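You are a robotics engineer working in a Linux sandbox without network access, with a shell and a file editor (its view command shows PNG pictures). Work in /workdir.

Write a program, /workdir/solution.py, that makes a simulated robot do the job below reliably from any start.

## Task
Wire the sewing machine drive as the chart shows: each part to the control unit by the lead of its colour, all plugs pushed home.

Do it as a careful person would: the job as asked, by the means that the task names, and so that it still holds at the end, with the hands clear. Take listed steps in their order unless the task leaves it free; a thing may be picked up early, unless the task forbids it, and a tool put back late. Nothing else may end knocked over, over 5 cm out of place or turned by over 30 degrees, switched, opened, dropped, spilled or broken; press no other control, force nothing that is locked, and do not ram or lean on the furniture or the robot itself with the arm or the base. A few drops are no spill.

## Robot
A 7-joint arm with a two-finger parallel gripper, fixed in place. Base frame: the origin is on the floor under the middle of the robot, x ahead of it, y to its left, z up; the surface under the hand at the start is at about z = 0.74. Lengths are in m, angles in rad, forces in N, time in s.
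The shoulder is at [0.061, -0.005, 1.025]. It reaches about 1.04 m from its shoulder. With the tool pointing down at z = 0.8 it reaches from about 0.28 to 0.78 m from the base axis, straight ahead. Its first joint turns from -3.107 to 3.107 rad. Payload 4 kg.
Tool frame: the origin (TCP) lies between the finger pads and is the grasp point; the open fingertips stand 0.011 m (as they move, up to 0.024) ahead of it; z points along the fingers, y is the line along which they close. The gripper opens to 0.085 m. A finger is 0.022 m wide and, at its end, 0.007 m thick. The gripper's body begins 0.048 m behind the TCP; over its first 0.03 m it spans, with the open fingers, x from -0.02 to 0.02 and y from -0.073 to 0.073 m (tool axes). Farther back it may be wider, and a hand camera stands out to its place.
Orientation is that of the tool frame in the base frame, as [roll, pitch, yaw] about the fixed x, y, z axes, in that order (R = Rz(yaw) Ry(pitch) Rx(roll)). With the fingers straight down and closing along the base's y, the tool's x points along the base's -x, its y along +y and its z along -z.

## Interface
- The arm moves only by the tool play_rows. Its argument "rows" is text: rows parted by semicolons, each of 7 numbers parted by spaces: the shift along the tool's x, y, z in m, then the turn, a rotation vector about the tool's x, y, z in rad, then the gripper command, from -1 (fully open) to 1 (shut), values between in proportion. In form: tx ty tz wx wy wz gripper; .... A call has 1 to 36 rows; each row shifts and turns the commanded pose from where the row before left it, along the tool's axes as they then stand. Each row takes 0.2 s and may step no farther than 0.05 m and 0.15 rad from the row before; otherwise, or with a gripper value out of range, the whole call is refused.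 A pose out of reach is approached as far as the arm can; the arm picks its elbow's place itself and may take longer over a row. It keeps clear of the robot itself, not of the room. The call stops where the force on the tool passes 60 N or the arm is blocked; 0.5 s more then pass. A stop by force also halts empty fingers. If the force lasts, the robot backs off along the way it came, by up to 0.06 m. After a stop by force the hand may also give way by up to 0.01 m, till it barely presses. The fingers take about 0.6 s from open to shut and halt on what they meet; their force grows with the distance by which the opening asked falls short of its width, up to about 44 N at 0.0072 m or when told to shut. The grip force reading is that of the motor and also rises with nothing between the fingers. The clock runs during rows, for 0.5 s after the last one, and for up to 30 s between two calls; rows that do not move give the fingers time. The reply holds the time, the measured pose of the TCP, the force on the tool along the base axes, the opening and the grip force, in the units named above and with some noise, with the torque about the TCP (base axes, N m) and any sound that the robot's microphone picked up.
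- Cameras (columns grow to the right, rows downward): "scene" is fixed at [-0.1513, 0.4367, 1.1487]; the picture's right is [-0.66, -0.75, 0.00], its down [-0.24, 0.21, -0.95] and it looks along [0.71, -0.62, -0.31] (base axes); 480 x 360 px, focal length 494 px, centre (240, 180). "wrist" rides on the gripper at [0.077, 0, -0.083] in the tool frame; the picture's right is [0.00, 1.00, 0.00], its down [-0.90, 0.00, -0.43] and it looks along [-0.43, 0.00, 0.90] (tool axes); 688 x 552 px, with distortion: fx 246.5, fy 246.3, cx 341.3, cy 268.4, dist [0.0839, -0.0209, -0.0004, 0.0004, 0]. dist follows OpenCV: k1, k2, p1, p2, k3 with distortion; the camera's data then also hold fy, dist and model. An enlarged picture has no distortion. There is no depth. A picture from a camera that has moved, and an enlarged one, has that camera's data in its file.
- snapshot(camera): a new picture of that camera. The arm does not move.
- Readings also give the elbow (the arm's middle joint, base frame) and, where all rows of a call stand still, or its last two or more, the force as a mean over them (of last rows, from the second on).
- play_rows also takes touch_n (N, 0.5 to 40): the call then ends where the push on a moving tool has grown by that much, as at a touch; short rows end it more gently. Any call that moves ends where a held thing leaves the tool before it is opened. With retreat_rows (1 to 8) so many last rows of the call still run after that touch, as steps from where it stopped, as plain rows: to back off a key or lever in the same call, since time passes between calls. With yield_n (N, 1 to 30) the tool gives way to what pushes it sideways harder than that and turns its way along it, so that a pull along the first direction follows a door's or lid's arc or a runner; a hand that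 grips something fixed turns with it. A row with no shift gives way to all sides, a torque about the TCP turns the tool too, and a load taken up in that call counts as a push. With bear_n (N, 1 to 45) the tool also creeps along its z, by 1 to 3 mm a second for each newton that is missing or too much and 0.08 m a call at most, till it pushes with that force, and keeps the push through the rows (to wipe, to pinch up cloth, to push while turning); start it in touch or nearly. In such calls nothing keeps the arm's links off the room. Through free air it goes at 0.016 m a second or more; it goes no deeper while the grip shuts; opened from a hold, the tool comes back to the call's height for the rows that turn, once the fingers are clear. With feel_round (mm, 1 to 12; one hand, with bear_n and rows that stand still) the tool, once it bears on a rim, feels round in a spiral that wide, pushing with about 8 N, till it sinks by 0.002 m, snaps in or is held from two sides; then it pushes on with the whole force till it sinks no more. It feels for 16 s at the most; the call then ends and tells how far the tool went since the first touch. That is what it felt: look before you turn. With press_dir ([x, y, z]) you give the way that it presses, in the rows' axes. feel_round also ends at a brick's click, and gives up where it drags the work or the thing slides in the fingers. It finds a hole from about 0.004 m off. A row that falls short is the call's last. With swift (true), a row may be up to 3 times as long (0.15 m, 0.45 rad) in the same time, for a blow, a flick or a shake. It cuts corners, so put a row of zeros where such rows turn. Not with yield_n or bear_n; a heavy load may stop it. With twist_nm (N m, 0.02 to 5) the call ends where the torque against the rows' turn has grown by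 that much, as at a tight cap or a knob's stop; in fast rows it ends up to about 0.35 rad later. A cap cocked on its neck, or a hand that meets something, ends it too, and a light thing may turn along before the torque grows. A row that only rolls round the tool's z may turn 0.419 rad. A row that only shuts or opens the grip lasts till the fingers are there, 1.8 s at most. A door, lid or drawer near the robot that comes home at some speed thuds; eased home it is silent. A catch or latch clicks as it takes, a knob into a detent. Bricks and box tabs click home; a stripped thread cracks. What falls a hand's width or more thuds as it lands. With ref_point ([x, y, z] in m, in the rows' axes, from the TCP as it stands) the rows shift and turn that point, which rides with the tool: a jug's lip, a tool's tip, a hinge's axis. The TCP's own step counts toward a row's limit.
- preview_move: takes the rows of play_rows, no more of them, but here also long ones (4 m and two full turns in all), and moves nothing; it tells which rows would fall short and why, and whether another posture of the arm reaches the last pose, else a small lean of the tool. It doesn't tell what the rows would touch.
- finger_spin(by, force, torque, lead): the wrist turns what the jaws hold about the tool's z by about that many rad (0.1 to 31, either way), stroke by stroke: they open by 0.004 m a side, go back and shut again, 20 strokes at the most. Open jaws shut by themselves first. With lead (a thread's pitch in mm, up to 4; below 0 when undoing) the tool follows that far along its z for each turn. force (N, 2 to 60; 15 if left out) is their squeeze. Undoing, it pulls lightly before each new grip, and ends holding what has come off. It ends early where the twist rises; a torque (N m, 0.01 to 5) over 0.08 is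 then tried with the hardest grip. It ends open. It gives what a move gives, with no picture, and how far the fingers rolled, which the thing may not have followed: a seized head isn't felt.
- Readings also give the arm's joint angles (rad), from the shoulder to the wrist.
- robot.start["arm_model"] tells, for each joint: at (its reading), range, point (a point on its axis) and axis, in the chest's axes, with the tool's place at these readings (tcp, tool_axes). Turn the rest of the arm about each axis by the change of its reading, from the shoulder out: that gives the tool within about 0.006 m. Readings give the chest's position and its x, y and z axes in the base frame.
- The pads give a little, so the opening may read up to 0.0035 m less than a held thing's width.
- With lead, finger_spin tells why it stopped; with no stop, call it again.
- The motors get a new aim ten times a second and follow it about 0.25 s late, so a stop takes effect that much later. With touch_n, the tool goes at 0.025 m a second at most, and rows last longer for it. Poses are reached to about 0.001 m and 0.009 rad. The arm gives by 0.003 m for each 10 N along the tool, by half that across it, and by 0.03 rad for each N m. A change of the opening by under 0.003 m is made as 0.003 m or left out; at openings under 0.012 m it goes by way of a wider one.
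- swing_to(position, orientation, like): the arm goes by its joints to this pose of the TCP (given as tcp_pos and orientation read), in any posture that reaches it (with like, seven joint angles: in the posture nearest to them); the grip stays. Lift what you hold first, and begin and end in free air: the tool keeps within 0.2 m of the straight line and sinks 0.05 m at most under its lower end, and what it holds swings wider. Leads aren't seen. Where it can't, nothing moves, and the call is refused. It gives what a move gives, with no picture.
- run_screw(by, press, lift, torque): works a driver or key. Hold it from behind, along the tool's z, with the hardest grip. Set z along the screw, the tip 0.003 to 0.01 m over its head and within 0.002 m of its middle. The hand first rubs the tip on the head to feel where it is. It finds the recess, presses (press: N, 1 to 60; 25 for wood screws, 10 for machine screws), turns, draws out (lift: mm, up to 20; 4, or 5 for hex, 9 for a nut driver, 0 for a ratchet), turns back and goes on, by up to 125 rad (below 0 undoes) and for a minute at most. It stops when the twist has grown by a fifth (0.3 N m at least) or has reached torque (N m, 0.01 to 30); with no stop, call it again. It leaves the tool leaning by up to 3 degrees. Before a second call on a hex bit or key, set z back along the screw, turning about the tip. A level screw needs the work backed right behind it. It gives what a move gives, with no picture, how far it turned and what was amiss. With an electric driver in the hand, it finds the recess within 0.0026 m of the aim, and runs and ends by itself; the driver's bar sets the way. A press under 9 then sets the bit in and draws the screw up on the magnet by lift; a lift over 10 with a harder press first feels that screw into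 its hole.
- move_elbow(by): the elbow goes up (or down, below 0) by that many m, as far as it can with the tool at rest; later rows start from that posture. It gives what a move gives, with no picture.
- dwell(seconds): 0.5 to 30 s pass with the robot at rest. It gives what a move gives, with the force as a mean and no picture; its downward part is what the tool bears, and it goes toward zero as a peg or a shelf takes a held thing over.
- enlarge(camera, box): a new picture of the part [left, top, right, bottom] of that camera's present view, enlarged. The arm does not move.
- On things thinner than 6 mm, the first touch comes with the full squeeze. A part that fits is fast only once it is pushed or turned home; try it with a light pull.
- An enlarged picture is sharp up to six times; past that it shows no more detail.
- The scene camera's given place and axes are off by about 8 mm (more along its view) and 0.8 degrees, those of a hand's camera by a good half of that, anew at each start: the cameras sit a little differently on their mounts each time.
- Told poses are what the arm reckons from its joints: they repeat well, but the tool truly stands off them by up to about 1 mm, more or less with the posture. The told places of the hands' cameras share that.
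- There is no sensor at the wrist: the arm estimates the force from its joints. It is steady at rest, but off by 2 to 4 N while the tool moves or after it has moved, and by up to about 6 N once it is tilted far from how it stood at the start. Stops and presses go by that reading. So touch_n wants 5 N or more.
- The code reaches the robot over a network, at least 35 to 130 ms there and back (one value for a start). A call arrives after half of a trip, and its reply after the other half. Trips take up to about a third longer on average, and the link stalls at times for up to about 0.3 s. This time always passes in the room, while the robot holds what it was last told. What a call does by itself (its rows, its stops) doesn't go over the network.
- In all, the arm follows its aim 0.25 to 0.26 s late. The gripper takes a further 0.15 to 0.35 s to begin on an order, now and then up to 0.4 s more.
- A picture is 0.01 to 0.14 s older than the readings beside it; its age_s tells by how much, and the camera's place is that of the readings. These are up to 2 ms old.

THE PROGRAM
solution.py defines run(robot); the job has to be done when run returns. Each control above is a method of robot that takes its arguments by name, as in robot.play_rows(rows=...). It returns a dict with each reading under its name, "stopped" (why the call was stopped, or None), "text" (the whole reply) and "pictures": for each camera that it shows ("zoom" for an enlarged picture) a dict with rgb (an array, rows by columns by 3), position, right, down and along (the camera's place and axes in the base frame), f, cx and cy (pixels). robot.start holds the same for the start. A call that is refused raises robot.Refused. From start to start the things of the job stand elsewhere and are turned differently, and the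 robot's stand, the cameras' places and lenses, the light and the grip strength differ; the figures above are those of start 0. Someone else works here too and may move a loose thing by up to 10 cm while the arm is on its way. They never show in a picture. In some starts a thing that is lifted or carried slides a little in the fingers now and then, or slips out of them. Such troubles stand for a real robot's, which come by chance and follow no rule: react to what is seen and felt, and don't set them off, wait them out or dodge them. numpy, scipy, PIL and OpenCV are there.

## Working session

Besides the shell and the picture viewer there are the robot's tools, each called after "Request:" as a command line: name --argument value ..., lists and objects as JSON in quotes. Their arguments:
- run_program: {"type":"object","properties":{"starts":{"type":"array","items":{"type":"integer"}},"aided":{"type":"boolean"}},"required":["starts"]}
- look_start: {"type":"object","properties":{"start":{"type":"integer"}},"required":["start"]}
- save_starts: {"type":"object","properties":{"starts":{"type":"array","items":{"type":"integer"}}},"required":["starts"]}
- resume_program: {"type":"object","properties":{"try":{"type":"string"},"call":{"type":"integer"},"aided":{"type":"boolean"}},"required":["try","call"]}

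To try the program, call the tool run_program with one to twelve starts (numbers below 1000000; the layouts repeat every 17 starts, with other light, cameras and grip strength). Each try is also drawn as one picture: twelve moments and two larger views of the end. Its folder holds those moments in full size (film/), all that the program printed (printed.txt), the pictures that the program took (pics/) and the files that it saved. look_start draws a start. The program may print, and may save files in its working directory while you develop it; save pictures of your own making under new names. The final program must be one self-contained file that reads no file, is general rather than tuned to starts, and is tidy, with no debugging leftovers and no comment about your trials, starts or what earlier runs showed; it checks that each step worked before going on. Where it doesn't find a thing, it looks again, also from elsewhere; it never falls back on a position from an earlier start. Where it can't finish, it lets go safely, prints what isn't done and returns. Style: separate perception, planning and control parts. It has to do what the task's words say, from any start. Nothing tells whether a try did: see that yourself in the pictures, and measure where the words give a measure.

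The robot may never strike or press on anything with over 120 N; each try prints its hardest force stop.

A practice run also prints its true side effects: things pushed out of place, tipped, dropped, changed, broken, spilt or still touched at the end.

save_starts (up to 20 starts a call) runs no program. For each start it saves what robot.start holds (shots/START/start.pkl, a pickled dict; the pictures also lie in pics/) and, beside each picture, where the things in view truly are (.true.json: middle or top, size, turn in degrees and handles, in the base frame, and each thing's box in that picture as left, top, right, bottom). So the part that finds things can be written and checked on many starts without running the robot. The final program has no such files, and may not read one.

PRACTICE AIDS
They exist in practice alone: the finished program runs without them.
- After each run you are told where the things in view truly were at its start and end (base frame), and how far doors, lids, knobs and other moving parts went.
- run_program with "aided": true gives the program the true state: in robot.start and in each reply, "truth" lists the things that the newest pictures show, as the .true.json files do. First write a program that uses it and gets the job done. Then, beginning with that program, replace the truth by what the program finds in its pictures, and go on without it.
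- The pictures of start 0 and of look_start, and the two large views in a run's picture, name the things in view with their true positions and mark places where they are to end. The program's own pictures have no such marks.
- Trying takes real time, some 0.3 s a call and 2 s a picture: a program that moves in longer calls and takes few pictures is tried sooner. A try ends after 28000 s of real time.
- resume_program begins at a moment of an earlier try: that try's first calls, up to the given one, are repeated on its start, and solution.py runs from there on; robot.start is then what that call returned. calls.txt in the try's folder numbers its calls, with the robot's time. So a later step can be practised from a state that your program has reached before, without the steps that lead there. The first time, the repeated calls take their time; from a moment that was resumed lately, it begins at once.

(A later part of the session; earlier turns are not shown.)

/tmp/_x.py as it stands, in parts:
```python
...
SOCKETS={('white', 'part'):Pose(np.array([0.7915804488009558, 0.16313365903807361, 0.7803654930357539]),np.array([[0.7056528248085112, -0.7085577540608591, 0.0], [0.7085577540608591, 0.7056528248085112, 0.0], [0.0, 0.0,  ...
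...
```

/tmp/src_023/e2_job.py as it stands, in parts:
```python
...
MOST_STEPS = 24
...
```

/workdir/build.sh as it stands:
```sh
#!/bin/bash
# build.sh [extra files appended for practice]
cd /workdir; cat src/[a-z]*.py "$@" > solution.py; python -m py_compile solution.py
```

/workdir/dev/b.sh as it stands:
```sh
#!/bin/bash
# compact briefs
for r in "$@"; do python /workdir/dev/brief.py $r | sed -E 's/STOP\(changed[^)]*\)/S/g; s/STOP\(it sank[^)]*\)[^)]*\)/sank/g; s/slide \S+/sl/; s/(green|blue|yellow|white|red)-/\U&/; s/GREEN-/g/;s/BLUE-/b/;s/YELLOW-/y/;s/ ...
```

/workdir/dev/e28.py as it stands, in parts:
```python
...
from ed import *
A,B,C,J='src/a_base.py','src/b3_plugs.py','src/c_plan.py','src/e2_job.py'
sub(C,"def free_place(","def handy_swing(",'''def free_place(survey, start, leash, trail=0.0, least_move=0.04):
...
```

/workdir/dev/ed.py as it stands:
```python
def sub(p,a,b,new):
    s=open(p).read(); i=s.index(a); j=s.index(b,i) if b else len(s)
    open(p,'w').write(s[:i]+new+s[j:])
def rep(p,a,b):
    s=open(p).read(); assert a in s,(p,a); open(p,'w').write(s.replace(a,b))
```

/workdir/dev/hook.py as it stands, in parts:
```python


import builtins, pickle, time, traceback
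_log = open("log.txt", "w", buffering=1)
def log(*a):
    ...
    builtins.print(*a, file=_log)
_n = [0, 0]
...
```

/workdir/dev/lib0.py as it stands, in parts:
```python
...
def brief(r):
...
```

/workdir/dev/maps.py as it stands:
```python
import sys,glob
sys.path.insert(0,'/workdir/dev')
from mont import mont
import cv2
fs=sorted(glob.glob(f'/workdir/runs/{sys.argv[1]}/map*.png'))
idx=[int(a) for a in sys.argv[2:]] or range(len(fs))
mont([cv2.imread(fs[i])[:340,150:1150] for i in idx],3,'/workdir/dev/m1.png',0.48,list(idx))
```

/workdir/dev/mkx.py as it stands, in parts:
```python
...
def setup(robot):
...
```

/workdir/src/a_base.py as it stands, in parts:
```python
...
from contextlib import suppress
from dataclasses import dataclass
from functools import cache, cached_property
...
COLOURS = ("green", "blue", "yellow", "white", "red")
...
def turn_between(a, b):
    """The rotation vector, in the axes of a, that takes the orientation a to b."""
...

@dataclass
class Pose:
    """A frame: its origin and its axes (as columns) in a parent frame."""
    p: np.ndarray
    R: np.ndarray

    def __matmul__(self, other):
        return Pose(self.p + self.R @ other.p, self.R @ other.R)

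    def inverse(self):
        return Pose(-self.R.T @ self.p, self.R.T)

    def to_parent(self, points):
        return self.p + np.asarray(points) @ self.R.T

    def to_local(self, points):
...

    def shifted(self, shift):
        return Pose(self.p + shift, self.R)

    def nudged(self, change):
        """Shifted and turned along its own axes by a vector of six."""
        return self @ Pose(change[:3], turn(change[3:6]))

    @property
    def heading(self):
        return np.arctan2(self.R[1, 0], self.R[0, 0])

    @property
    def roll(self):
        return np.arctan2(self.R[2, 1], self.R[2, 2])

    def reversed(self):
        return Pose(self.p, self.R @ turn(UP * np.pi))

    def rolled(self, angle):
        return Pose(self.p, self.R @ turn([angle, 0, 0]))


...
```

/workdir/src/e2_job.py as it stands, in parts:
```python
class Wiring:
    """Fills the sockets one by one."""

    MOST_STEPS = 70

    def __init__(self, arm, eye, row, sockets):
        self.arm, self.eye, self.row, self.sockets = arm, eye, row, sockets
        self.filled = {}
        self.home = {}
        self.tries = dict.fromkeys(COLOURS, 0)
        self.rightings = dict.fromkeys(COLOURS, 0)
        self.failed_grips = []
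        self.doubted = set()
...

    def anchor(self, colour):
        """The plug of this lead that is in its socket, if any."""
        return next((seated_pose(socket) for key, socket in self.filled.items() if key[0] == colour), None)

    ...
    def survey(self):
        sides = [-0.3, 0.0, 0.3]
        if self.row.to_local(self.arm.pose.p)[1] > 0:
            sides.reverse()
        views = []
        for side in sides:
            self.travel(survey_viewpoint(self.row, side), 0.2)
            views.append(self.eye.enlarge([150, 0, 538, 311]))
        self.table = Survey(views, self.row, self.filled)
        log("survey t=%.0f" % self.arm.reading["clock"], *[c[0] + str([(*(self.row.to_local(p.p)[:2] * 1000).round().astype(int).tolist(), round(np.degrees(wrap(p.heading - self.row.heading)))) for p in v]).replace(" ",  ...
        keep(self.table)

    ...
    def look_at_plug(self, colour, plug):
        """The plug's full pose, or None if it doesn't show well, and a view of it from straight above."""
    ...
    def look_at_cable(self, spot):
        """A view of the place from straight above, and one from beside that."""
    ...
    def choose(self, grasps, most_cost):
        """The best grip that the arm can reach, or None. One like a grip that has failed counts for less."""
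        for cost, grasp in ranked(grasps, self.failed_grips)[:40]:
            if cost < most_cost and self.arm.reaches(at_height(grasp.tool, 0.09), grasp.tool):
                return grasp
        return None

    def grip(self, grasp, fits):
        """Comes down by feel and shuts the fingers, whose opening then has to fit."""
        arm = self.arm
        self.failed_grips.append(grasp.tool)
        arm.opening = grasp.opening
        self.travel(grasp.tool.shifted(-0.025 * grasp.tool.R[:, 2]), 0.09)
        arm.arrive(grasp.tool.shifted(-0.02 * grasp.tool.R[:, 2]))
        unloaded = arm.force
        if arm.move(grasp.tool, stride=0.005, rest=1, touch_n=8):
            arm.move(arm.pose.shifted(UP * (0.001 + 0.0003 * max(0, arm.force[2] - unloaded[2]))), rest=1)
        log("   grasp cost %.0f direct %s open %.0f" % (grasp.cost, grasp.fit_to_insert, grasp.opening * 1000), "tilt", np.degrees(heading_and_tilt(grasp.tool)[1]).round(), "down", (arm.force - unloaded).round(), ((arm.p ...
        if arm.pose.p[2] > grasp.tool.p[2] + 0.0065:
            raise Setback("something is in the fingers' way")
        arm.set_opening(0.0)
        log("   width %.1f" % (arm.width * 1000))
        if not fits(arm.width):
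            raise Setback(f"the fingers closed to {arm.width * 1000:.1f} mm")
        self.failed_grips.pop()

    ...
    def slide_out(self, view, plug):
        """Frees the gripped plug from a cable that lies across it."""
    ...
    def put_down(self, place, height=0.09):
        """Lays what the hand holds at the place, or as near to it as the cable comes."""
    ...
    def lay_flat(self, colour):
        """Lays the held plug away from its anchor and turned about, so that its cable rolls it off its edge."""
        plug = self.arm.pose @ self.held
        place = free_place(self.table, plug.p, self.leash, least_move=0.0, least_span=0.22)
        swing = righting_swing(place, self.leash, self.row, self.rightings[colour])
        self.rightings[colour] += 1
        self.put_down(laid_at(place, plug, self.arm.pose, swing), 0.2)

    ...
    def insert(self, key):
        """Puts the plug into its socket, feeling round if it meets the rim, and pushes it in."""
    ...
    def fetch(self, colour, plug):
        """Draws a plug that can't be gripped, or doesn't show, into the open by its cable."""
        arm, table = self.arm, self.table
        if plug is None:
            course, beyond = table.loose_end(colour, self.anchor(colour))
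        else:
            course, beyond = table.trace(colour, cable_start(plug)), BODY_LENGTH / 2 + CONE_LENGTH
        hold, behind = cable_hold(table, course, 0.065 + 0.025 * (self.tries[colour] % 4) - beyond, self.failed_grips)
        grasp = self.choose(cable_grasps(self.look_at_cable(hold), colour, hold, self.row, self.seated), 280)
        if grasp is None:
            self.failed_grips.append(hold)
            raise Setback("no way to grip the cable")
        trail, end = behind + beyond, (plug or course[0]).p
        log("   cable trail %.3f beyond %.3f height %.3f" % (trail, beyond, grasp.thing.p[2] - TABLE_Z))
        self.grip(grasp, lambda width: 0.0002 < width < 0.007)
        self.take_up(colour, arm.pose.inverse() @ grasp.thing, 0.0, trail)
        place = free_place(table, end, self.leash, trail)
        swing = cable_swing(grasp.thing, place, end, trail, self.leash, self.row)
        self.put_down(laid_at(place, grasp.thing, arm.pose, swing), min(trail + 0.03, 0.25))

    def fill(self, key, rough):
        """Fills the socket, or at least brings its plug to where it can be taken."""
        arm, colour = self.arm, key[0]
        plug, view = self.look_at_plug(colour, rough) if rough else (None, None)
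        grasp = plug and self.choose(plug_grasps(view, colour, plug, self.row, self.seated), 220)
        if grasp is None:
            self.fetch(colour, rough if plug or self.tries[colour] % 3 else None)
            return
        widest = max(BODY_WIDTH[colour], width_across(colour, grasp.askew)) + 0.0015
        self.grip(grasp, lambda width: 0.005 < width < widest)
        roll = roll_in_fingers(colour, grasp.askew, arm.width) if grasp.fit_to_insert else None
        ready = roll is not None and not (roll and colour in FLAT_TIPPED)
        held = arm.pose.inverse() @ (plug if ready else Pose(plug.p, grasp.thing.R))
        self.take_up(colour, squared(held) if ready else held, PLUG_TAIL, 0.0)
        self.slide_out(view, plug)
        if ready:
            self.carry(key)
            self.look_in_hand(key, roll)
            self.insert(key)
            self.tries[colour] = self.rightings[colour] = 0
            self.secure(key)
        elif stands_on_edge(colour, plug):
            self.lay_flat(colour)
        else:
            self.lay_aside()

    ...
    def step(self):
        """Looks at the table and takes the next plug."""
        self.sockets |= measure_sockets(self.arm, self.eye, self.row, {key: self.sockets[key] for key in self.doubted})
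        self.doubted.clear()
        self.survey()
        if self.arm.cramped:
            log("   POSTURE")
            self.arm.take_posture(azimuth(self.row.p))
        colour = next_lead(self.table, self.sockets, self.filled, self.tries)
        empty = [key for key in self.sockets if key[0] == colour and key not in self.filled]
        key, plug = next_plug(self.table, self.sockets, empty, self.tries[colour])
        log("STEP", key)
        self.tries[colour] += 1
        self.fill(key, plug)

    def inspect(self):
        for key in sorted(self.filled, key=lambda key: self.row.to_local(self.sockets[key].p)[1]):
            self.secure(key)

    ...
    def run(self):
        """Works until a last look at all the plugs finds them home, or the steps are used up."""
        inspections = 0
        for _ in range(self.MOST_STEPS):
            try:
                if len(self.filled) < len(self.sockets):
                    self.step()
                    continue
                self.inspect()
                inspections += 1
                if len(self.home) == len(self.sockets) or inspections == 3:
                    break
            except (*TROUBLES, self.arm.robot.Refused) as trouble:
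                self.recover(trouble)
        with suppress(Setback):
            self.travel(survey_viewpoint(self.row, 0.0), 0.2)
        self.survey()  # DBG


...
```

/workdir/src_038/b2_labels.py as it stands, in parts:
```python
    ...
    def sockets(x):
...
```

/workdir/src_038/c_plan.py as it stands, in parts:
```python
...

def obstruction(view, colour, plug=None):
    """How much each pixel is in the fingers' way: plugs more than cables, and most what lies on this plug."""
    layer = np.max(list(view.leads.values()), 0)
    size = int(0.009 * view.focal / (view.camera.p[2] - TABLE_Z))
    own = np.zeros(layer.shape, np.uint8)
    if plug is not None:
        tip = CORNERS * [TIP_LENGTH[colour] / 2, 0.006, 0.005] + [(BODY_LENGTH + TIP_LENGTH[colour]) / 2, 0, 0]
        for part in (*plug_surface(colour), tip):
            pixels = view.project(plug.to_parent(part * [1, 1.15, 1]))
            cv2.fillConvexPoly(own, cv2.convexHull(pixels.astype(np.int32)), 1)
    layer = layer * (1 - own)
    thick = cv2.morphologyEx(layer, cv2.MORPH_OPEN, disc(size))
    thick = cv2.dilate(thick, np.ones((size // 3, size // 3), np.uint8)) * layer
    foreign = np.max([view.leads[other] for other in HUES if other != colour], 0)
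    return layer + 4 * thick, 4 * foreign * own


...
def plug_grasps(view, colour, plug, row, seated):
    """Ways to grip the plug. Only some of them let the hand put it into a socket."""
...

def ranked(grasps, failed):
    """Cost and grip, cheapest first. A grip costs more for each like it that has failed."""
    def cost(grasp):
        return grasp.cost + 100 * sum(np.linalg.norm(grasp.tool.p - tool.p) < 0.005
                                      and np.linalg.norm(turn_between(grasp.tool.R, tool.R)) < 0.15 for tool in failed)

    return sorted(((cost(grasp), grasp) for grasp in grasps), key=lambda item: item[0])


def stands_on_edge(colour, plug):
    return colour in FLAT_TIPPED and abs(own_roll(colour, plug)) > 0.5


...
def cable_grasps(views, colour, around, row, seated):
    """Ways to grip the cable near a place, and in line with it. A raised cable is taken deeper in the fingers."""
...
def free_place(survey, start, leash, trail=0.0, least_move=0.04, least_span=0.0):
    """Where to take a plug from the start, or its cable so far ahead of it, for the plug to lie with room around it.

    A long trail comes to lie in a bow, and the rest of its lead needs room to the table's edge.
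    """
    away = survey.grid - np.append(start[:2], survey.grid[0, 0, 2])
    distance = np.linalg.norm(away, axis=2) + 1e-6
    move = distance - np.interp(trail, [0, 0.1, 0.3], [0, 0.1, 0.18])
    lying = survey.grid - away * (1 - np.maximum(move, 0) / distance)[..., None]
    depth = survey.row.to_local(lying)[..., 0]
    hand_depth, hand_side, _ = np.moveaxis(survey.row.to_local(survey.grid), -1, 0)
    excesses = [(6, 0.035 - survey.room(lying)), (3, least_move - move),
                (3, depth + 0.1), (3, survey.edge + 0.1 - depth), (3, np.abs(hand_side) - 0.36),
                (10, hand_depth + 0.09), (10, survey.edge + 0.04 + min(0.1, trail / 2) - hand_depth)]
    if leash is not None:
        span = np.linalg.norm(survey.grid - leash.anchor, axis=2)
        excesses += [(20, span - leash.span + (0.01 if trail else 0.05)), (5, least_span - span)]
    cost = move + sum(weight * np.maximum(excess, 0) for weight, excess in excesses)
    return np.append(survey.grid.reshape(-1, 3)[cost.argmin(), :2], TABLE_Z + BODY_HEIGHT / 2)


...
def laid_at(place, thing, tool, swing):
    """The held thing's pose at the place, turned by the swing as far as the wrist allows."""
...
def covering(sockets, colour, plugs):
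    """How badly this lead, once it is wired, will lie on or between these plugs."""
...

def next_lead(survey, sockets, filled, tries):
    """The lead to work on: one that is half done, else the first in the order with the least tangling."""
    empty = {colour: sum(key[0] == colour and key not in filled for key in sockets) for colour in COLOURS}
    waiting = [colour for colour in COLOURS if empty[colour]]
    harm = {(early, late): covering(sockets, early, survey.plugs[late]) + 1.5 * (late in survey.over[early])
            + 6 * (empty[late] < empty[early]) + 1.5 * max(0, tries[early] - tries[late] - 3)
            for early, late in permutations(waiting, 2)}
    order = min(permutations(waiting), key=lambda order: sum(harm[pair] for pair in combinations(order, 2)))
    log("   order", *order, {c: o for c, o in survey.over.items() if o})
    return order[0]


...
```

```bash
cd /workdir; dev/b.sh 039_start{62,63,66,68,69,70,71,72,74,75} | cut -c1-1500
```

```text
== 039_start62;m0p25 rp g29 F29s -0.0 |;m1p33 ru g0 F28s 0.3 |;m2p41 wu C(0.244,0.024,h0.002) IND34 put;m3p48 wp g9 F26s 1.5 F46 B8.4 1.5 F33 B7.6 1.2 |;m4p58 wu g106 sl [p61]held0.38,0.8,-2 feel F31s -0.2 |;m5p66 gu C(0.088,0.024,h0.002) IND4 put;m6p73 gu unseen C(0.116,0.024,h0.004) IND5 put;m7p79 gp g129 F30s 0.4 |;m8p87 gu g103 [p90]held0.39,-0.8,-2 STOP(it sank and bears again, or is) feel F34 7.3 F32 B6.0s -0.1 |;m9p96 yu g0 low F32s 0.6 |;m10p104 yp g43 low F27s 0.7 |;m11p112 bp g0 low F31s 0.1 |;m12p120 bu g0 F31s 0.1 | 1.1 | 0.2 | 0.4 | 0.7 F52 B8.0 0.1 | 0.5 | 0.6 | 0.1 | 0.3 | 0.2 | 0.3 |;
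== 039_start63;m0p25 rp C(0.224,0.024,h0.002) IND39 put;m1p32 wu g2 F27s 0.3 |;m2p40 wp g10 sl [p43]held0.42,4.8,1 [p43]!the plug isn't in the finger put;m3p47 wp g0 F23s 0.4 |;m4p55 gu C(0.088,0.024,h0.002) IND103 put;m5p62 gp IND163 put;m6p67 gu g79 sl F30s 0.1 |;m7p75 gp IND134 put;m8p80 gp C(0.116,0.024,h0.004) IND105 put;m9p87 gp g54 F32s 0.2 |;m10p95 ru g24 feel F30s 0.2 |;m11p103 rp g115 F28s 0.4 |;m12p111 bp g13 F28s 0.4 |;m13p119 bu g0 F25s -0.1 |;m14p127 yp g4 low STOP(it sank and bears again, or is) feel F28s 0.4 |;m15p135 yu C(0.088,0.024,h0.002) IND6 put;m16p142 yu g2 F37s 0.7 | 0.4 | 0.5 | 0.5 | 0.1 | 0.2 | 0.6 | 0.1 | 0.1 | 0.3 | 0.1 |;
== 039_start66;m0p25 rp C(0.264,0.024,h0.002) IND47 put;m1p32 wu IND143 put POSTURE;m2p37 ru g0 F30s 0.2 |;m3p45 rp g4 F28s 0.3 |;m4p53 wu g11 F30s 0.5 |;m5p61 wp g0 F28s 0.4 |;m6p69 gu g0 low F35s 0.3 |;m7p77 gp g0 F35s 0.1 |;m8p85 bp g2 F36s 0.3 |;m9p93 bu g0 F24s 0.0 |;m10p101 yp g71 low F29s 0.6 |;m11p109 yu g0 low S [p110]!changed by as much as was as put S low S;m12p114 yu g99 sl low F21s 0.6 | 0.3 | 0.4 | 0.4 | 0.1 | 0.3 | 0.6 | 0.1 | 0.8 F53 B7.6 -0.0 | 0.2 | 0.6 |;
== 039_start68;m0p26 gu g9 F33s 0.3 |;m1p34 gp IND153 put;m2p39 gp g127 STOP(it sank and bears again, or is) feel F31s 0.2 |;m3p47 rp IND141 put;m4p52 rp g107 F26s 0.1 |;m5p60 ru g0 F24s 0.1 |;m6p68 wu IND129 put;m7p73 wu g138 sl low feel F29s 0.7 F51 B8.4 0.3 | POSTURE;m8p82 wp g0 F29s 0.0 |;m9p90 bp g0 F29s 0.3 |;m10p98 bu g0 F29s 0.2 |;m11p106 yp g0 low F29s 0.7 |;m12p114 yu g0 F28s 0.6 | 0.2 | 0.3 | 0.5 | 0.3 | 0.3 | 0.6 | 0.3 | 0.5 | 0.4 | 0.3 |;
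== 039_start69;m0p25 gu C(0.204,0.024,h0.002) IND84 put;m1p32 gp IND110 put;m2p37 gu g44 STOP(it sank and bears again, or is) feel F30s -0.0 |;m3p45 gp C(0.088,0.024,h0.002) IND4 put;m4p52 gp g111 sl put;m5p57 gp g0 F36s 0.3 |;m6p65 rp IND129 put;m7p70 rp g0 F27s 0.4 |;m8p78 ru g0 F24s 0.1 |;m9p86 wu IND130 put;m10p91 wu g0 low F24s 0.3 |;m11p99 wp g10 sl [p102]held0.30,-1.1,-3 [p102]!the plug isn't in the finger put;m12p106 wp g0 low F27s 0.6 |;m13p114 yp g0 F28s 0.6 |;m14p122 yu g0 F30s 0.5 |;m15p130 bp C(0.080,0.024,h0.002) IND4 put;m16p137 bp g0 sl low F36s 0.4 |;m17p145 bu g0 F30s 0.4 | 0.5 | 0.5 | 0.4 | 0.8 F50 B8.4 1.5 F52 B8.4 1.2 | 0.3 | 0.6 | 0.5 | 0.4 | 0.5 | 0.6 |;
== 039_start70;m0p25 rp IND110 put;m1p30 wu C(0.260,0.024,h0.002) IND42 put;m2p37 gu g44 STOP(it sank and bears again, or is) feel F37s -0.1 |;m3p45 gp [p46]!no way to grip the cable;m4p50 gp [p51]!no way to grip the cable;m5p55 gp C(0.278,0.194,h0.017) IND173 put;m6p60 gp IND132 put;m7p65 gp IND110 put;m8p70 gp C(0.114,0.026,h0.002) IND72 put;m9p75 gp g79 put;m10p80 wu g0 sl low F30s 0.3 |;m11p88 wp g0 F30s 0.4 |;m12p96 gp g10 S low F38s -0.0 |;m13p104 rp meas0.40 [p107]!no way to grip the cable;m14p111 ru g7 low F30s 0.4 |;m15p119 rp C(0.088,0.024,h0.002) IND21 put;m16p126 rp C(0.116,0.024,h0.004) IND10 put;m17p133 rp g0 F27s 0.1 |;m18p141 bu g0 low F31s 0.2 |;m19p149 bp g0 F26s 0.1 |;m20p157 yp g0 low F27s 0.2 |;m21p165 yu g0 sank 1.2 F34 B8.4 1.3 F39 B8.0 0.8 | 0.4 | 0.2 | 0.6 | 0.2 | 0.3 |;
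== 039_start71;m0p25 gu g0 F30s 0.3 |;m1p33 gp g0 F25s 0.1 |;m2p41 wu IND150 [p42]!the fingers closed to 0.0 mm;m3p46 wu IND170 put;m4p51 bp g0 F35s 0.5 |;m5p59 bu g0 F29s 0.0 |;m6p67 rp IND158 [p68]!the fingers closed to 0.0 mm;m7p72 rp IND167 [p73]!the fingers closed to 0.0 mm;m8p77 ru g0 feel F26 3.9 F30 B7.0s 0.2 |;m9p86 rp g0 F27s 0.4 |;m10p94 yu g0 sl low F31s 0.5 |;m11p102 yp g0 low feel F15s 0.2 |;m12p110 wp g0 low F25s 0.3 |;m13p118 wu g105 low [p121]held0.43,-1.1,-20 [p121]!the plug isn't in the finger put;m14p125 wu g1 low F26s 0.3 | 0.4 | 0.2 | 0.4 | 0.3 | 0.5 | 0.4 | 0.1 | 0.6 | 0.4 | 0.4 |;
== 039_start72;m0p26 gu C(0.088,0.024,h0.004) IND58 put;m1p33 wu IND129 put;m2p38 wu g0 F27s -0.0 |;m3p46 wp g1 F28s 0.2 |;m4p54 gp IND140 put;m5p59 gu g7 sl low STOP(it sank and bears again, or is) feel F35s 0.3 |;m6p67 gp IND136 sl put;m7p72 gp g17 low F28s 0.3 |;m8p80 bp g0 F36s 0.6 |;m9p88 bu g0 F27s 0.1 |;m10p96 yp g0 low F29s 0.6 |;m11p104 yu g6 F32s 0.9 F48 B7.3 0.9 |;m12p113 rp g101 [p114]!something is in the fingers';m13p118 rp g111 [p119]!something is in the fingers';m14p123 ru g108 low F30s 0.4 |;m15p131 rp g0 low F26s 0.1 | 0.2 | 0.2 | 0.4 | 0.4 | 0.0 | 0.6 | 0.1 | 0.1 | 0.4 | 0.3 |;
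== 039_start74;m0p25 rp IND166 [p26]!the fingers closed to 0.0 mm;m1p30 rp C(0.236,0.024,h0.002) IND43 put;m2p37 rp g0 F28s 0.3 |;m3p45 ru C(0.142,0.066,h0.002) IND9 put;m4p50 ru g183 STOP(it sank and bears again, or is) feel F30s 0.3 |;m5p58 wu g0 F32s 0.4 |;m6p66 wp g23 [p67]!something is in the fingers';m7p71 wp g9 F27s 0.0 |;m8p79 gu g0 low F37s 0.5 |;m9p87 gp g2 low F32s 0.2 |;m10p95 yp g129 sl F27s 0.3 |;m11p103 yu IND192 sl put;m12p108 yu C(0.116,0.024,h0.014) IND5 put;m13p115 yu IND110 put;m14p120 yu IND110 put;m15p125 yu IND110 put;m16p130 yu meas0.32 C(0.114,0.026,h0.002) IND4 put;m17p137 yu IND136 put;m18p142 bp g40 low F27s 0.2 | POSTURE;m19p150 bu g3 sl low [p153]held0.55,5.5,-10 [p153]!the plug isn't in the finger put;m20p157 bu g7 low [p160]held0.62,3.1,0 STOP(it sank and bears again, or is) feel F35s 0.1 |;m21p165 yu g108 put;m22p170 yu IND110 put;m23p175 yu g98 put;m24p180 yu g0 F27s 0.6 | 0.1 | 0.3 | 0.3 | 0.3 | 0.2 | 0.5 | 0.1 | 0.6 | 0.2 | 0.3 |;
== 039_start75;m0p25 gu g100 F37s 0.3 |;m1p33 gp g0 F32s 0.4 |;m2p41 rp C(0.140,0.024,h0.002) IND32 put;m3p48 ru C(0.116,0.024,h0.002) IND9 put;m4p55 ru unseen C(0.141,0.013,h0.002) IND139 put;m5p61 ru g73 F29s 0.2 |;m6p69 rp g0 F26s 0.3 |;m7p77 wu g0 low F25s 0.1 |;m8p85 wp g0 low F27s 0.1 |;m9p93 bp g0 F36s 0.5 |;m10p101 bu g121 sl low [p104]held0.50,4.4,1 [p104]!the plug isn't in the finger put;m11p108 bu g0 low F26s 0.4 |;m12p116 yu g24 sl low F29s 0.4 |;m13p124 yp g93 low F25s 0.7 | 0.6 | 0.4 | 0.8 | 0.2 | 0.9 S S UNHOOK [ 2.6 -0.4 -1.8] 0.9 | 0.2 | 0.4 | 0.2 | 0.4 | 0.5 |;
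```

```bash
cd /workdir; cat > dev/edge.py <<'EOF'
import sys,glob,re,cv2,numpy as np,subprocess
COL=dict(white=(255,255,255),green=(0,200,0),blue=(255,120,40),yellow=(0,230,230),red=(40,40,255))
for run in sorted(r.split('/')[-1] for p in sys.argv[1:] for r in glob.glob('/workdir/runs/%s*'%p)):
    lines=subprocess.run(['python','/workdir/dev/brief.py',run],capture_output=True,text=True).stdout.split('\n')
    st={int(l.split()[0][1:]):l for l in lines if re.match(r'm\d',l)}
    prev={};out=[]
    for i,f in enumerate(sorted(glob.glob('/workdir/runs/%s/map*.png'%run))[:26]):
        im=cv2.imread(f)[::-1,::-1]
        bare=(im==(60,80,100)).all(2); edge=np.argmax(bare.sum(1)>400)
        for c,k in COL.items():
            m=(im==k).all(2); m[:edge+(9 if c=='white' else -5)]=0
            m=cv2.morphologyEx(m.astype(np.uint8),cv2.MORPH_OPEN,np.ones((3,3),np.uint8))
            rows=np.nonzero(m.sum(1)>2)[0]
            d=rows[0]-edge if len(rows) else -99
            if d<22 and prev.get(c,99)>=d+8:
                out.append('   %s map%d %d<-%s : %s'%(c,i,d,prev.get(c),re.sub(r'cable trail (\S+).*?height \S+',r'C\1',st.get(i-1,''))[:70]))
            prev[c]=d
    print(run,edge-400); 
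    if out: print('\n'.join(out))
EOF
python dev/edge.py 025 026 027 035 039
```

```text
025_start11 -304
025_start12 -304
   blue map0 -5<-None : 
   yellow map22 -5<-91 : m21 p148 yellow-p g48 low F32s 0.7 |
025_start16 -304
   white map5 21<-83 : m4 p52 white-u IND3 put
025_start5 -303
   white map17 9<-93 : m16 p145 white-u IND15 put
025_start8 -304
025_start9 -304
026_start11 -304
   white map4 20<-137 : m3 p46 white-u C0.244 IND38 put
   yellow map9 19<-57 : m8 p85 yellow-u g41 F28s 0.4 |
026_start12 -304
   blue map0 -5<-None : 
   white map5 9<-62 : m4 p55 green-p g13 low F29s 0.0 |
   yellow map5 18<-76 : m4 p55 green-p g13 low F29s 0.0 |
026_start3 -304
   white map3 9<-140 : m2 p41 white-u C0.260 IND37 put
   red map8 -5<-208 : m7 p82 red-p C0.248 IND178 put
026_start4 -303
   green map1 -5<-118 : m0 p25 green-u C0.088 IND65 put
027_start51 -304
   red map6 16<-89 : m5 p58 red-u g0 F35s -0.0 |
   blue map10 -5<-36 : m9 p87 white-p g82 slide 0.04 low [p90]held0.50,4.4,2 [p90]!the plug i
   yellow map14 -5<-120 : m13 p118 yellow-u C0.088 IND37 put
027_start52 -304
   blue map0 -5<-None : 
   yellow map0 -5<-None : 
   blue map16 21<-49 : m15 p130 blue-p g0 low F33s 0.6 |
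027_start53 -305
   white map0 21<-None : 
   yellow map0 20<-None : 
027_start56 -305
027_start57 -304
   blue map8 -5<-50 : m7 p79 green-p g18 STOP(it sank and bears again, or is) feel F34s 0.1 
027_start58 -304
   yellow map0 -5<-None : 
   red map10 6<-163 : m9 p73 red-p C0.136 IND36 put
035_start56 -303
   blue map4 11<-34 : m3 p46 red-u g0 F29s 0.1 |
035_start59 -304
035_start60 -303
035_start61 -304
   blue map0 -5<-None : 
   white map6 9<-65 : m5 p56 white-u g0 F24s 0.2 |
035_start64 -303
   blue map12 19<-28 : m11 p94 red-u g10 low F27s 0.1 |
035_start65 -304
   blue map0 14<-None : 
   blue map1 5<-14 : m0 p25 red-p g0 F29s 0.5 |
039_start62 -304
   green map6 -5<-46 : m5 p66 green-u C0.088 IND4 put
039_start63 -303
   blue map0 -5<-None : 
   green map8 -5<-62 : m7 p75 green-p IND134 put
039_start66 -303
039_start67 -304
   white map8 9<-37 : m7 p74 white-u IND165 put
   white map14 18<-117 : m13 p117 yellow-p C0.116 IND3 put
   yellow map15 2<-25 : m14 p124 yellow-u IND131 put
039_start68 -305
039_start69 -303
   blue map0 -4<-None : 
   yellow map0 -5<-None : 
039_start70 -303
   white map0 19<-None : 
   yellow map0 19<-None : 
   white map3 9<-19 : m2 p37 green-u g44 STOP(it sank and bears again, or is) feel F37s -0.1
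   green map3 -5<-124 : m2 p37 green-u g44 STOP(it sank and bears again, or is) feel F37s -0.1
   green map8 -5<-31 : m7 p65 green-p IND110 put
039_start71 -304
039_start72 -304
   green map6 -5<-52 : m5 p59 green-u g7 slide -0.03 low STOP(it sank and bears again, or is)
   yellow map11 8<-24 : m10 p96 yellow-p g0 low F29s 0.6 |
039_start74 -304
   blue map10 -2<-74 : m9 p87 green-p g2 low F32s 0.2 |
   yellow map10 16<-24 : m9 p87 green-p g2 low F32s 0.2 |
   blue map13 14<-69 : m12 p108 yellow-u C0.116 IND5 put
039_start75 -304
   yellow map0 -5<-None : 
   red map3 4<-163 : m2 p41 red-p C0.140 IND32 put
```

```bash
cd /workdir; cp -r src src_039; cat > /tmp/e.py <<'EOF'
import sys; sys.path.insert(0,'dev')
from ed import *
rep('src/a_base.py','from dataclasses import dataclass','from dataclasses import dataclass, replace')
p='src/c_plan.py'
rep(p,'''def obstruction(view''','''@dataclass
class Choice:
    """A socket, the loose plug meant for it as the survey has it, and what a close look has added."""
    key: tuple
    rough: Pose = None
    plug: Pose = None
    view: View = None
    grasp: Grasp = None

    @property
    def cost(self):
        return self.grasp.cost if self.grasp else MOST_COST


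def obstruction(view''')
rep(p,'''@dataclass
class Grasp:''','''EASY_COST, MOST_COST, MOST_CABLE_COST = 80, 220, 280


@dataclass
class Grasp:''')
sub(p,'def ranked(','def stands_on_edge','''def ranked(grasps, failed):
    """The grips, cheapest first. A grip costs more for each like it that has failed."""
    def failures(grasp):
        return sum(np.linalg.norm(grasp.tool.p - tool.p) < 0.005
                   and np.linalg.norm(turn_between(grasp.tool.R, tool.R)) < 0.15 for tool in failed)

    priced = [replace(grasp, cost=grasp.cost + 100 * failures(grasp)) for grasp in grasps]
    return sorted(priced, key=lambda grasp: grasp.cost)


''')
rep(p,'''    A long trail comes to lie in a bow, and the rest of its lead needs room to the table's edge.
''','''    A long trail comes to lie in a bow, and the rest of its lead needs room to the table's edge. A lead
    that no socket holds needs more, as it could slide off as a whole.
''')
rep(p,'''    if leash is not None:
        span = np.linalg.norm(survey.grid''','''    if leash is None:
        excesses += [(4, survey.edge + 0.15 - depth)]
    else:
        span = np.linalg.norm(survey.grid''')
sub(p,'def next_lead(',None,'''def next_lead(survey, sockets, filled, tries, waiting):
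    """The lead to work on: one that is half done, else the first in the order with the least tangling."""
    empty = {colour: sum(key[0] == colour and key not in filled for key in sockets) for colour in waiting}
    harm = {(early, late): covering(sockets, early, survey.plugs[late]) + 1.5 * (late in survey.over[early])
            + 6 * (empty[late] < empty[early]) + 1.5 * max(0, tries[early] - tries[late] - 3)
            for early, late in permutations(waiting, 2)}
    order = min(permutations(waiting), key=lambda order: sum(harm[pair] for pair in combinations(order, 2)))
    log("   order", *order, {c: o for c, o in survey.over.items() if o})
    return order[0]


def next_plugs(survey, sockets, empty, tries):
    """The choices of a lead's loose plug and empty socket, in the order in which to consider them.

    The inner plug goes first, unless the outer one could then be pushed off the table. The plugs
    keep their left and right, and so the cable keeps its own bend.
    """
    row = survey.row
    plugs = sorted(survey.plugs[empty[0][0]], key=lambda plug: -row.to_local(plug.p)[0])
    if not plugs:
        return [Choice(empty[0])]
    if len(plugs) == 1:
        return [Choice(min(empty, key=lambda key: np.linalg.norm(sockets[key].p - plugs[0].p)), plugs[0])]
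    if (int(row.to_local(plugs[1].p)[0] < survey.edge + 0.105) + tries // 2) % 2:
        plugs.reverse()
    return [Choice(max(empty, key=lambda key: -plug.to_local(other.p)[1] * row.to_local(sockets[key].p)[1]), plug)
            for plug, other in permutations(plugs)]
''')
p='src/e2_job.py'
rep(p,'    MOST_STEPS = 70\n','    MOST_STEPS, MOST_TRIES = 70, 20\n')
rep(p,'''    def anchor(self''','''    @property
    def waiting(self):
        """The leads that have an empty socket and haven't been given up."""
        return [colour for colour in COLOURS if self.empty(colour) and self.tries[colour] < self.MOST_TRIES]

    def empty(self, colour):
        return [key for key in self.sockets if key[0] == colour and key not in self.filled]

    def anchor(self''')
rep(p,'''        sides = [-0.3, 0.0, 0.3]
''','''        """Maps the table, now and then from other places while a lead is giving trouble."""
        sides = [-0.42, -0.14, 0.14, 0.42] if max(self.tries.values()) % 4 == 3 else [-0.3, 0.0, 0.3]
''')
rep(p,'''        for cost, grasp in ranked(grasps, self.failed_grips)[:40]:
            if cost < most_cost and''','''        for grasp in ranked(grasps, self.failed_grips)[:40]:
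            if grasp.cost < most_cost and''')
rep(p,'''    def grip(self, grasp''','''    def best_of(self, choices):
        """Looks closely at one plug after the other until one is easy to grip. Returns the one to take."""
        for choice in choices:
            colour = choice.key[0]
            with suppress(Setback):
                choice.plug, choice.view = self.look_at_plug(colour, choice.rough) if choice.rough else (None, None)
            if choice.plug:
                grasps = plug_grasps(choice.view, colour, choice.plug, self.row, self.seated)
                choice.grasp = self.choose(grasps, MOST_COST)
            if choice.cost < EASY_COST:
                break
        log("   costs", *["%.0f" % choice.cost for choice in choices])
        return min(choices, key=lambda choice: choice.cost + 30 * (choice is not choices[0]))

    def grip(self, grasp''')
rep(p,'''        grasp = self.choose(cable_grasps(self.look_at_cable(hold), colour, hold, self.row, self.seated), 280)
''','''        grasps = cable_grasps(self.look_at_cable(hold), colour, hold, self.row, self.seated)
        grasp = self.choose(grasps, MOST_CABLE_COST)
''')
rep(p,'''        self.put_down(laid_at(place, plug, self.arm.pose, swing), 0.2)''','''        self.put_down(laid_at(place, plug, self.arm.pose, swing), 0.2 if self.leash else 0.1)''')
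sub(p,'    def fill(self','        widest =','''    def fill(self, choice):
        """Fills the socket, or at least brings its plug to where it can be taken."""
        arm, key, colour, plug, grasp = self.arm, choice.key, choice.key[0], choice.plug, choice.grasp
        if grasp is None:
            self.fetch(colour, choice.rough if plug or self.tries[colour] % 3 else None)
            return
''')
rep(p,'self.slide_out(view, plug)\n        if ready','self.slide_out(choice.view, plug)\n        if ready')
sub(p,'        colour = next_lead(','    def inspect','''        colour = next_lead(self.table, self.sockets, self.filled, self.tries, self.waiting)
        choices = next_plugs(self.table, self.sockets, self.empty(colour), self.tries[colour])
        log("STEP", choices[0].key)
        self.tries[colour] += 1
        self.fill(self.best_of(choices))

''')
rep(p,'if len(self.filled) < len(self.sockets):','if self.waiting:')
rep(p,'if len(self.home) == len(self.sockets) or inspections == 3:','if len(self.home) == len(self.filled) or inspections == 3:')
rep(p,'''        """Works until a last look at all the plugs finds them home, or the steps are used up."""''','''        """Works until a last look finds all the inserted plugs home and no lead waits, or the steps are used up."""''')
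EOF
python /tmp/e.py; ./build.sh dev/hook.py; awk 'length>120 && !/^\s*(log|keep|report)\(/ && !/# DBG$/' src/*.py; grep -n "play_rows\|enlarge" runs/039_start67/calls.txt | awk '$2>930 && $2<955' | head -20
```

```text
509:509 930.4 s play_rows
510:510 931.3 s play_rows
511:511 936.1 s play_rows
512:512 941.8 s play_rows
513:513 941.9 s enlarge
514:514 945.2 s play_rows
515:515 945.3 s enlarge
516:516 948.6 s play_rows
517:517 948.7 s enlarge
519:519 954.2 s play_rows
520:520 954.3 s enlarge
```

```bash
cd /workdir; cat > dev/x8.py <<'EOF'
def run(robot):
    arm, eye, w = setup(robot)
    for key in SOCKETS:
        if key[0] != "yellow":
            w.filled[key] = SOCKETS[key]; w.home[key] = 0.0003
    w.tries["yellow"] = TRIES
    w.inspect = lambda: None
    w.run()
    print(sorted(w.home))
EOF
python dev/mkx.py 039_start67 dev/x8.py "TRIES=3"; awk '$2>1040 && $2<1066' runs/039_start67/calls.txt
```

```text
559 1044.0 s play_rows
560 1046.2 s play_rows
561 1047.3 s play_rows
562 1048.2 s play_rows
563 1053.1 s play_rows
564 1056.2 s play_rows
565 1056.3 s enlarge
566 1059.7 s play_rows
567 1059.7 s enlarge
568 1062.9 s play_rows
569 1062.9 s enlarge
570 1064.0 s preview_move
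```

Request:
resume_program --try "039_start67" --call 562

```text
start 67: the program ran to its end; ended at 1223 s after 90 calls; force stops 0; side effects: none; picture: runs/040_start67/film.png
truly, at the start (base frame, m): green lead middle [0.655, 0.118, 0.743]; green plug middle [0.559, 0.222, 0.746], turned 33.0 degrees; green plug middle [0.597, 0.248, 0.746], turned 33.0 degrees; blue lead middle [0.534, 0.147, 0.743]; blue plug middle [0.407, 0.179, 0.746], turned 85.0 degrees; blue plug middle [0.412, 0.225, 0.746], turned 85.0 degrees; yellow lead middle [0.299, 0.424, 0.743]; yellow plug middle [0.358, 0.295, 0.746], turned -146.0 degrees; yellow plug middle [0.396, 0.322, 0.746], turned -146.0 degrees; white lead middle [0.286, 0.549, 0.743]; white plug middle [0.399, 0.475, 0.746], turned -113.0 degrees; white plug middle [0.421, 0.502, 0.746], turned -114.0 degrees; red lead middle [0.602, 0.212, 0.744]; red plug middle [0.498, 0.299, 0.746], turned 43.0 degrees; red plug middle [0.531, 0.331, 0.746], turned 43.0 degrees
truly, at the end (base frame, m): green lead middle [0.263, 0.52, 0.772]; green plug middle [0.251, 0.683, 0.782], turned 135.0 degrees; green plug middle [0.429, 0.505, 0.782], turned -45.0 degrees; blue lead middle [0.366, 0.413, 0.763]; blue plug middle [0.358, 0.577, 0.782], turned -44.0 degrees; blue plug middle [0.459, 0.475, 0.782], turned -43.0 degrees; yellow lead middle [0.491, 0.33, 0.764]; yellow plug middle [0.488, 0.446, 0.782], turned 135.0 degrees; yellow plug middle [0.612, 0.322, 0.782], turned -45.0 degrees; white lead middle [0.55, 0.262, 0.768]; white plug middle [0.745, 0.187, 0.782], turned 133.0 degrees; white plug middle [0.516, 0.415, 0.782], turned -5.0 degrees; red lead middle [0.508, 0.269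, 0.764]; red plug middle [0.546, 0.385, 0.782], turned 134.0 degrees; red plug middle [0.681, 0.25, 0.782], turned -46.0 degrees
[('blue', 'part'), ('blue', 'unit'), ('green', 'part'), ('green', 'unit'), ('red', 'part'), ('red', 'unit'), ('white', 'part'), ('white', 'unit'), ('yellow', 'part'), ('yellow', 'unit')]
```

```bash
cd /workdir; r=$(ls runs | tail -1); grep -v "\[pic" runs/$r/log.txt | grep -v "order\|stop:\|touch\|pushed\| map \|width" | cut -c1-170 | head -60; python dev/maps.py $r 0 1 2 3 4 5
```

```text
survey t=1062 y[(-286,105,74),(-244,-133,-30)] [1.33, 1.0, -0.78, 0.564, -2.503, -1.71, -0.932]
STEP ('yellow', 'part')
   measure yellow [0.61 0.76 0.66 0.44 0.5  0.58 0.86 0.86] [0.4189 0.188  0.7512] [-73.3 -12.7  15.5]
   measure yellow [0.95 0.95] [0.2203 0.3254 0.7459] [  0.    0.1 118.7]
   costs 110 16
   grasp cost 16 direct True open 22 tilt [ -0. -15.   0.] down [0. 1. 0.] [-0.5 -0.2  0.4]
   held 0.72 slide 0.4 side -0.2 pitch 1 roll 0 | -0.00186 -0.0 0.02287 -0.0 -2.8804 -0.0
       push 0.2:7 2.0:13 5.9:13 6.0:22 6.0:28 / 0.2 [0.417, 0.935, -0.717, 1.517, -2.225, -0.754, -0.705]
   gap 0 0.70 [-0.4  0.3  0.3] roll -0
   RESULT ('yellow', 'unit') 0.4
survey t=1143 y[(-235,-174,-111)] [-0.119, 0.798, -0.864, 1.07, -2.564, -1.497, 0.171]
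STEP ('yellow', 'part')
   measure yellow [0.73 0.73 0.47 0.48 0.47 0.47 0.51 0.51] [0.4564 0.1626 0.7533] [ -0.1  20.  -70.9]
   costs 0
   grasp cost 0 direct True open 26 tilt [ 0. -1.  0.] down [ 2. -0.  0.] [-0.3 -0.2  0.3]
   held 0.58 slide -0.2 side 0.5 pitch 5 roll 0 | -0.00225 -0.0 0.02143 -0.0 -2.7819 -0.0
       push 1.7:11 6.0:10 6.0:18 6.0:26 / 0.0 [0.086, 0.901, -0.62, 1.632, -2.265, -0.408, -0.377]
   gap 0 0.67 [-0.1 -0.1  0.5] roll 0
   RESULT ('yellow', 'part') 0.1
survey t=1223 [-0.12, 0.794, -0.859, 1.073, -2.569, -1.492, 0.18]
Traceback (most recent call last):
  File "/workdir/dev/maps.py", line 7, in <module>
    mont([cv2.imread(fs[i])[:340,150:1150] for i in idx],3,'/workdir/dev/m1.png',0.48,list(idx))
                     ~~^^^
IndexError: list index out of range
```

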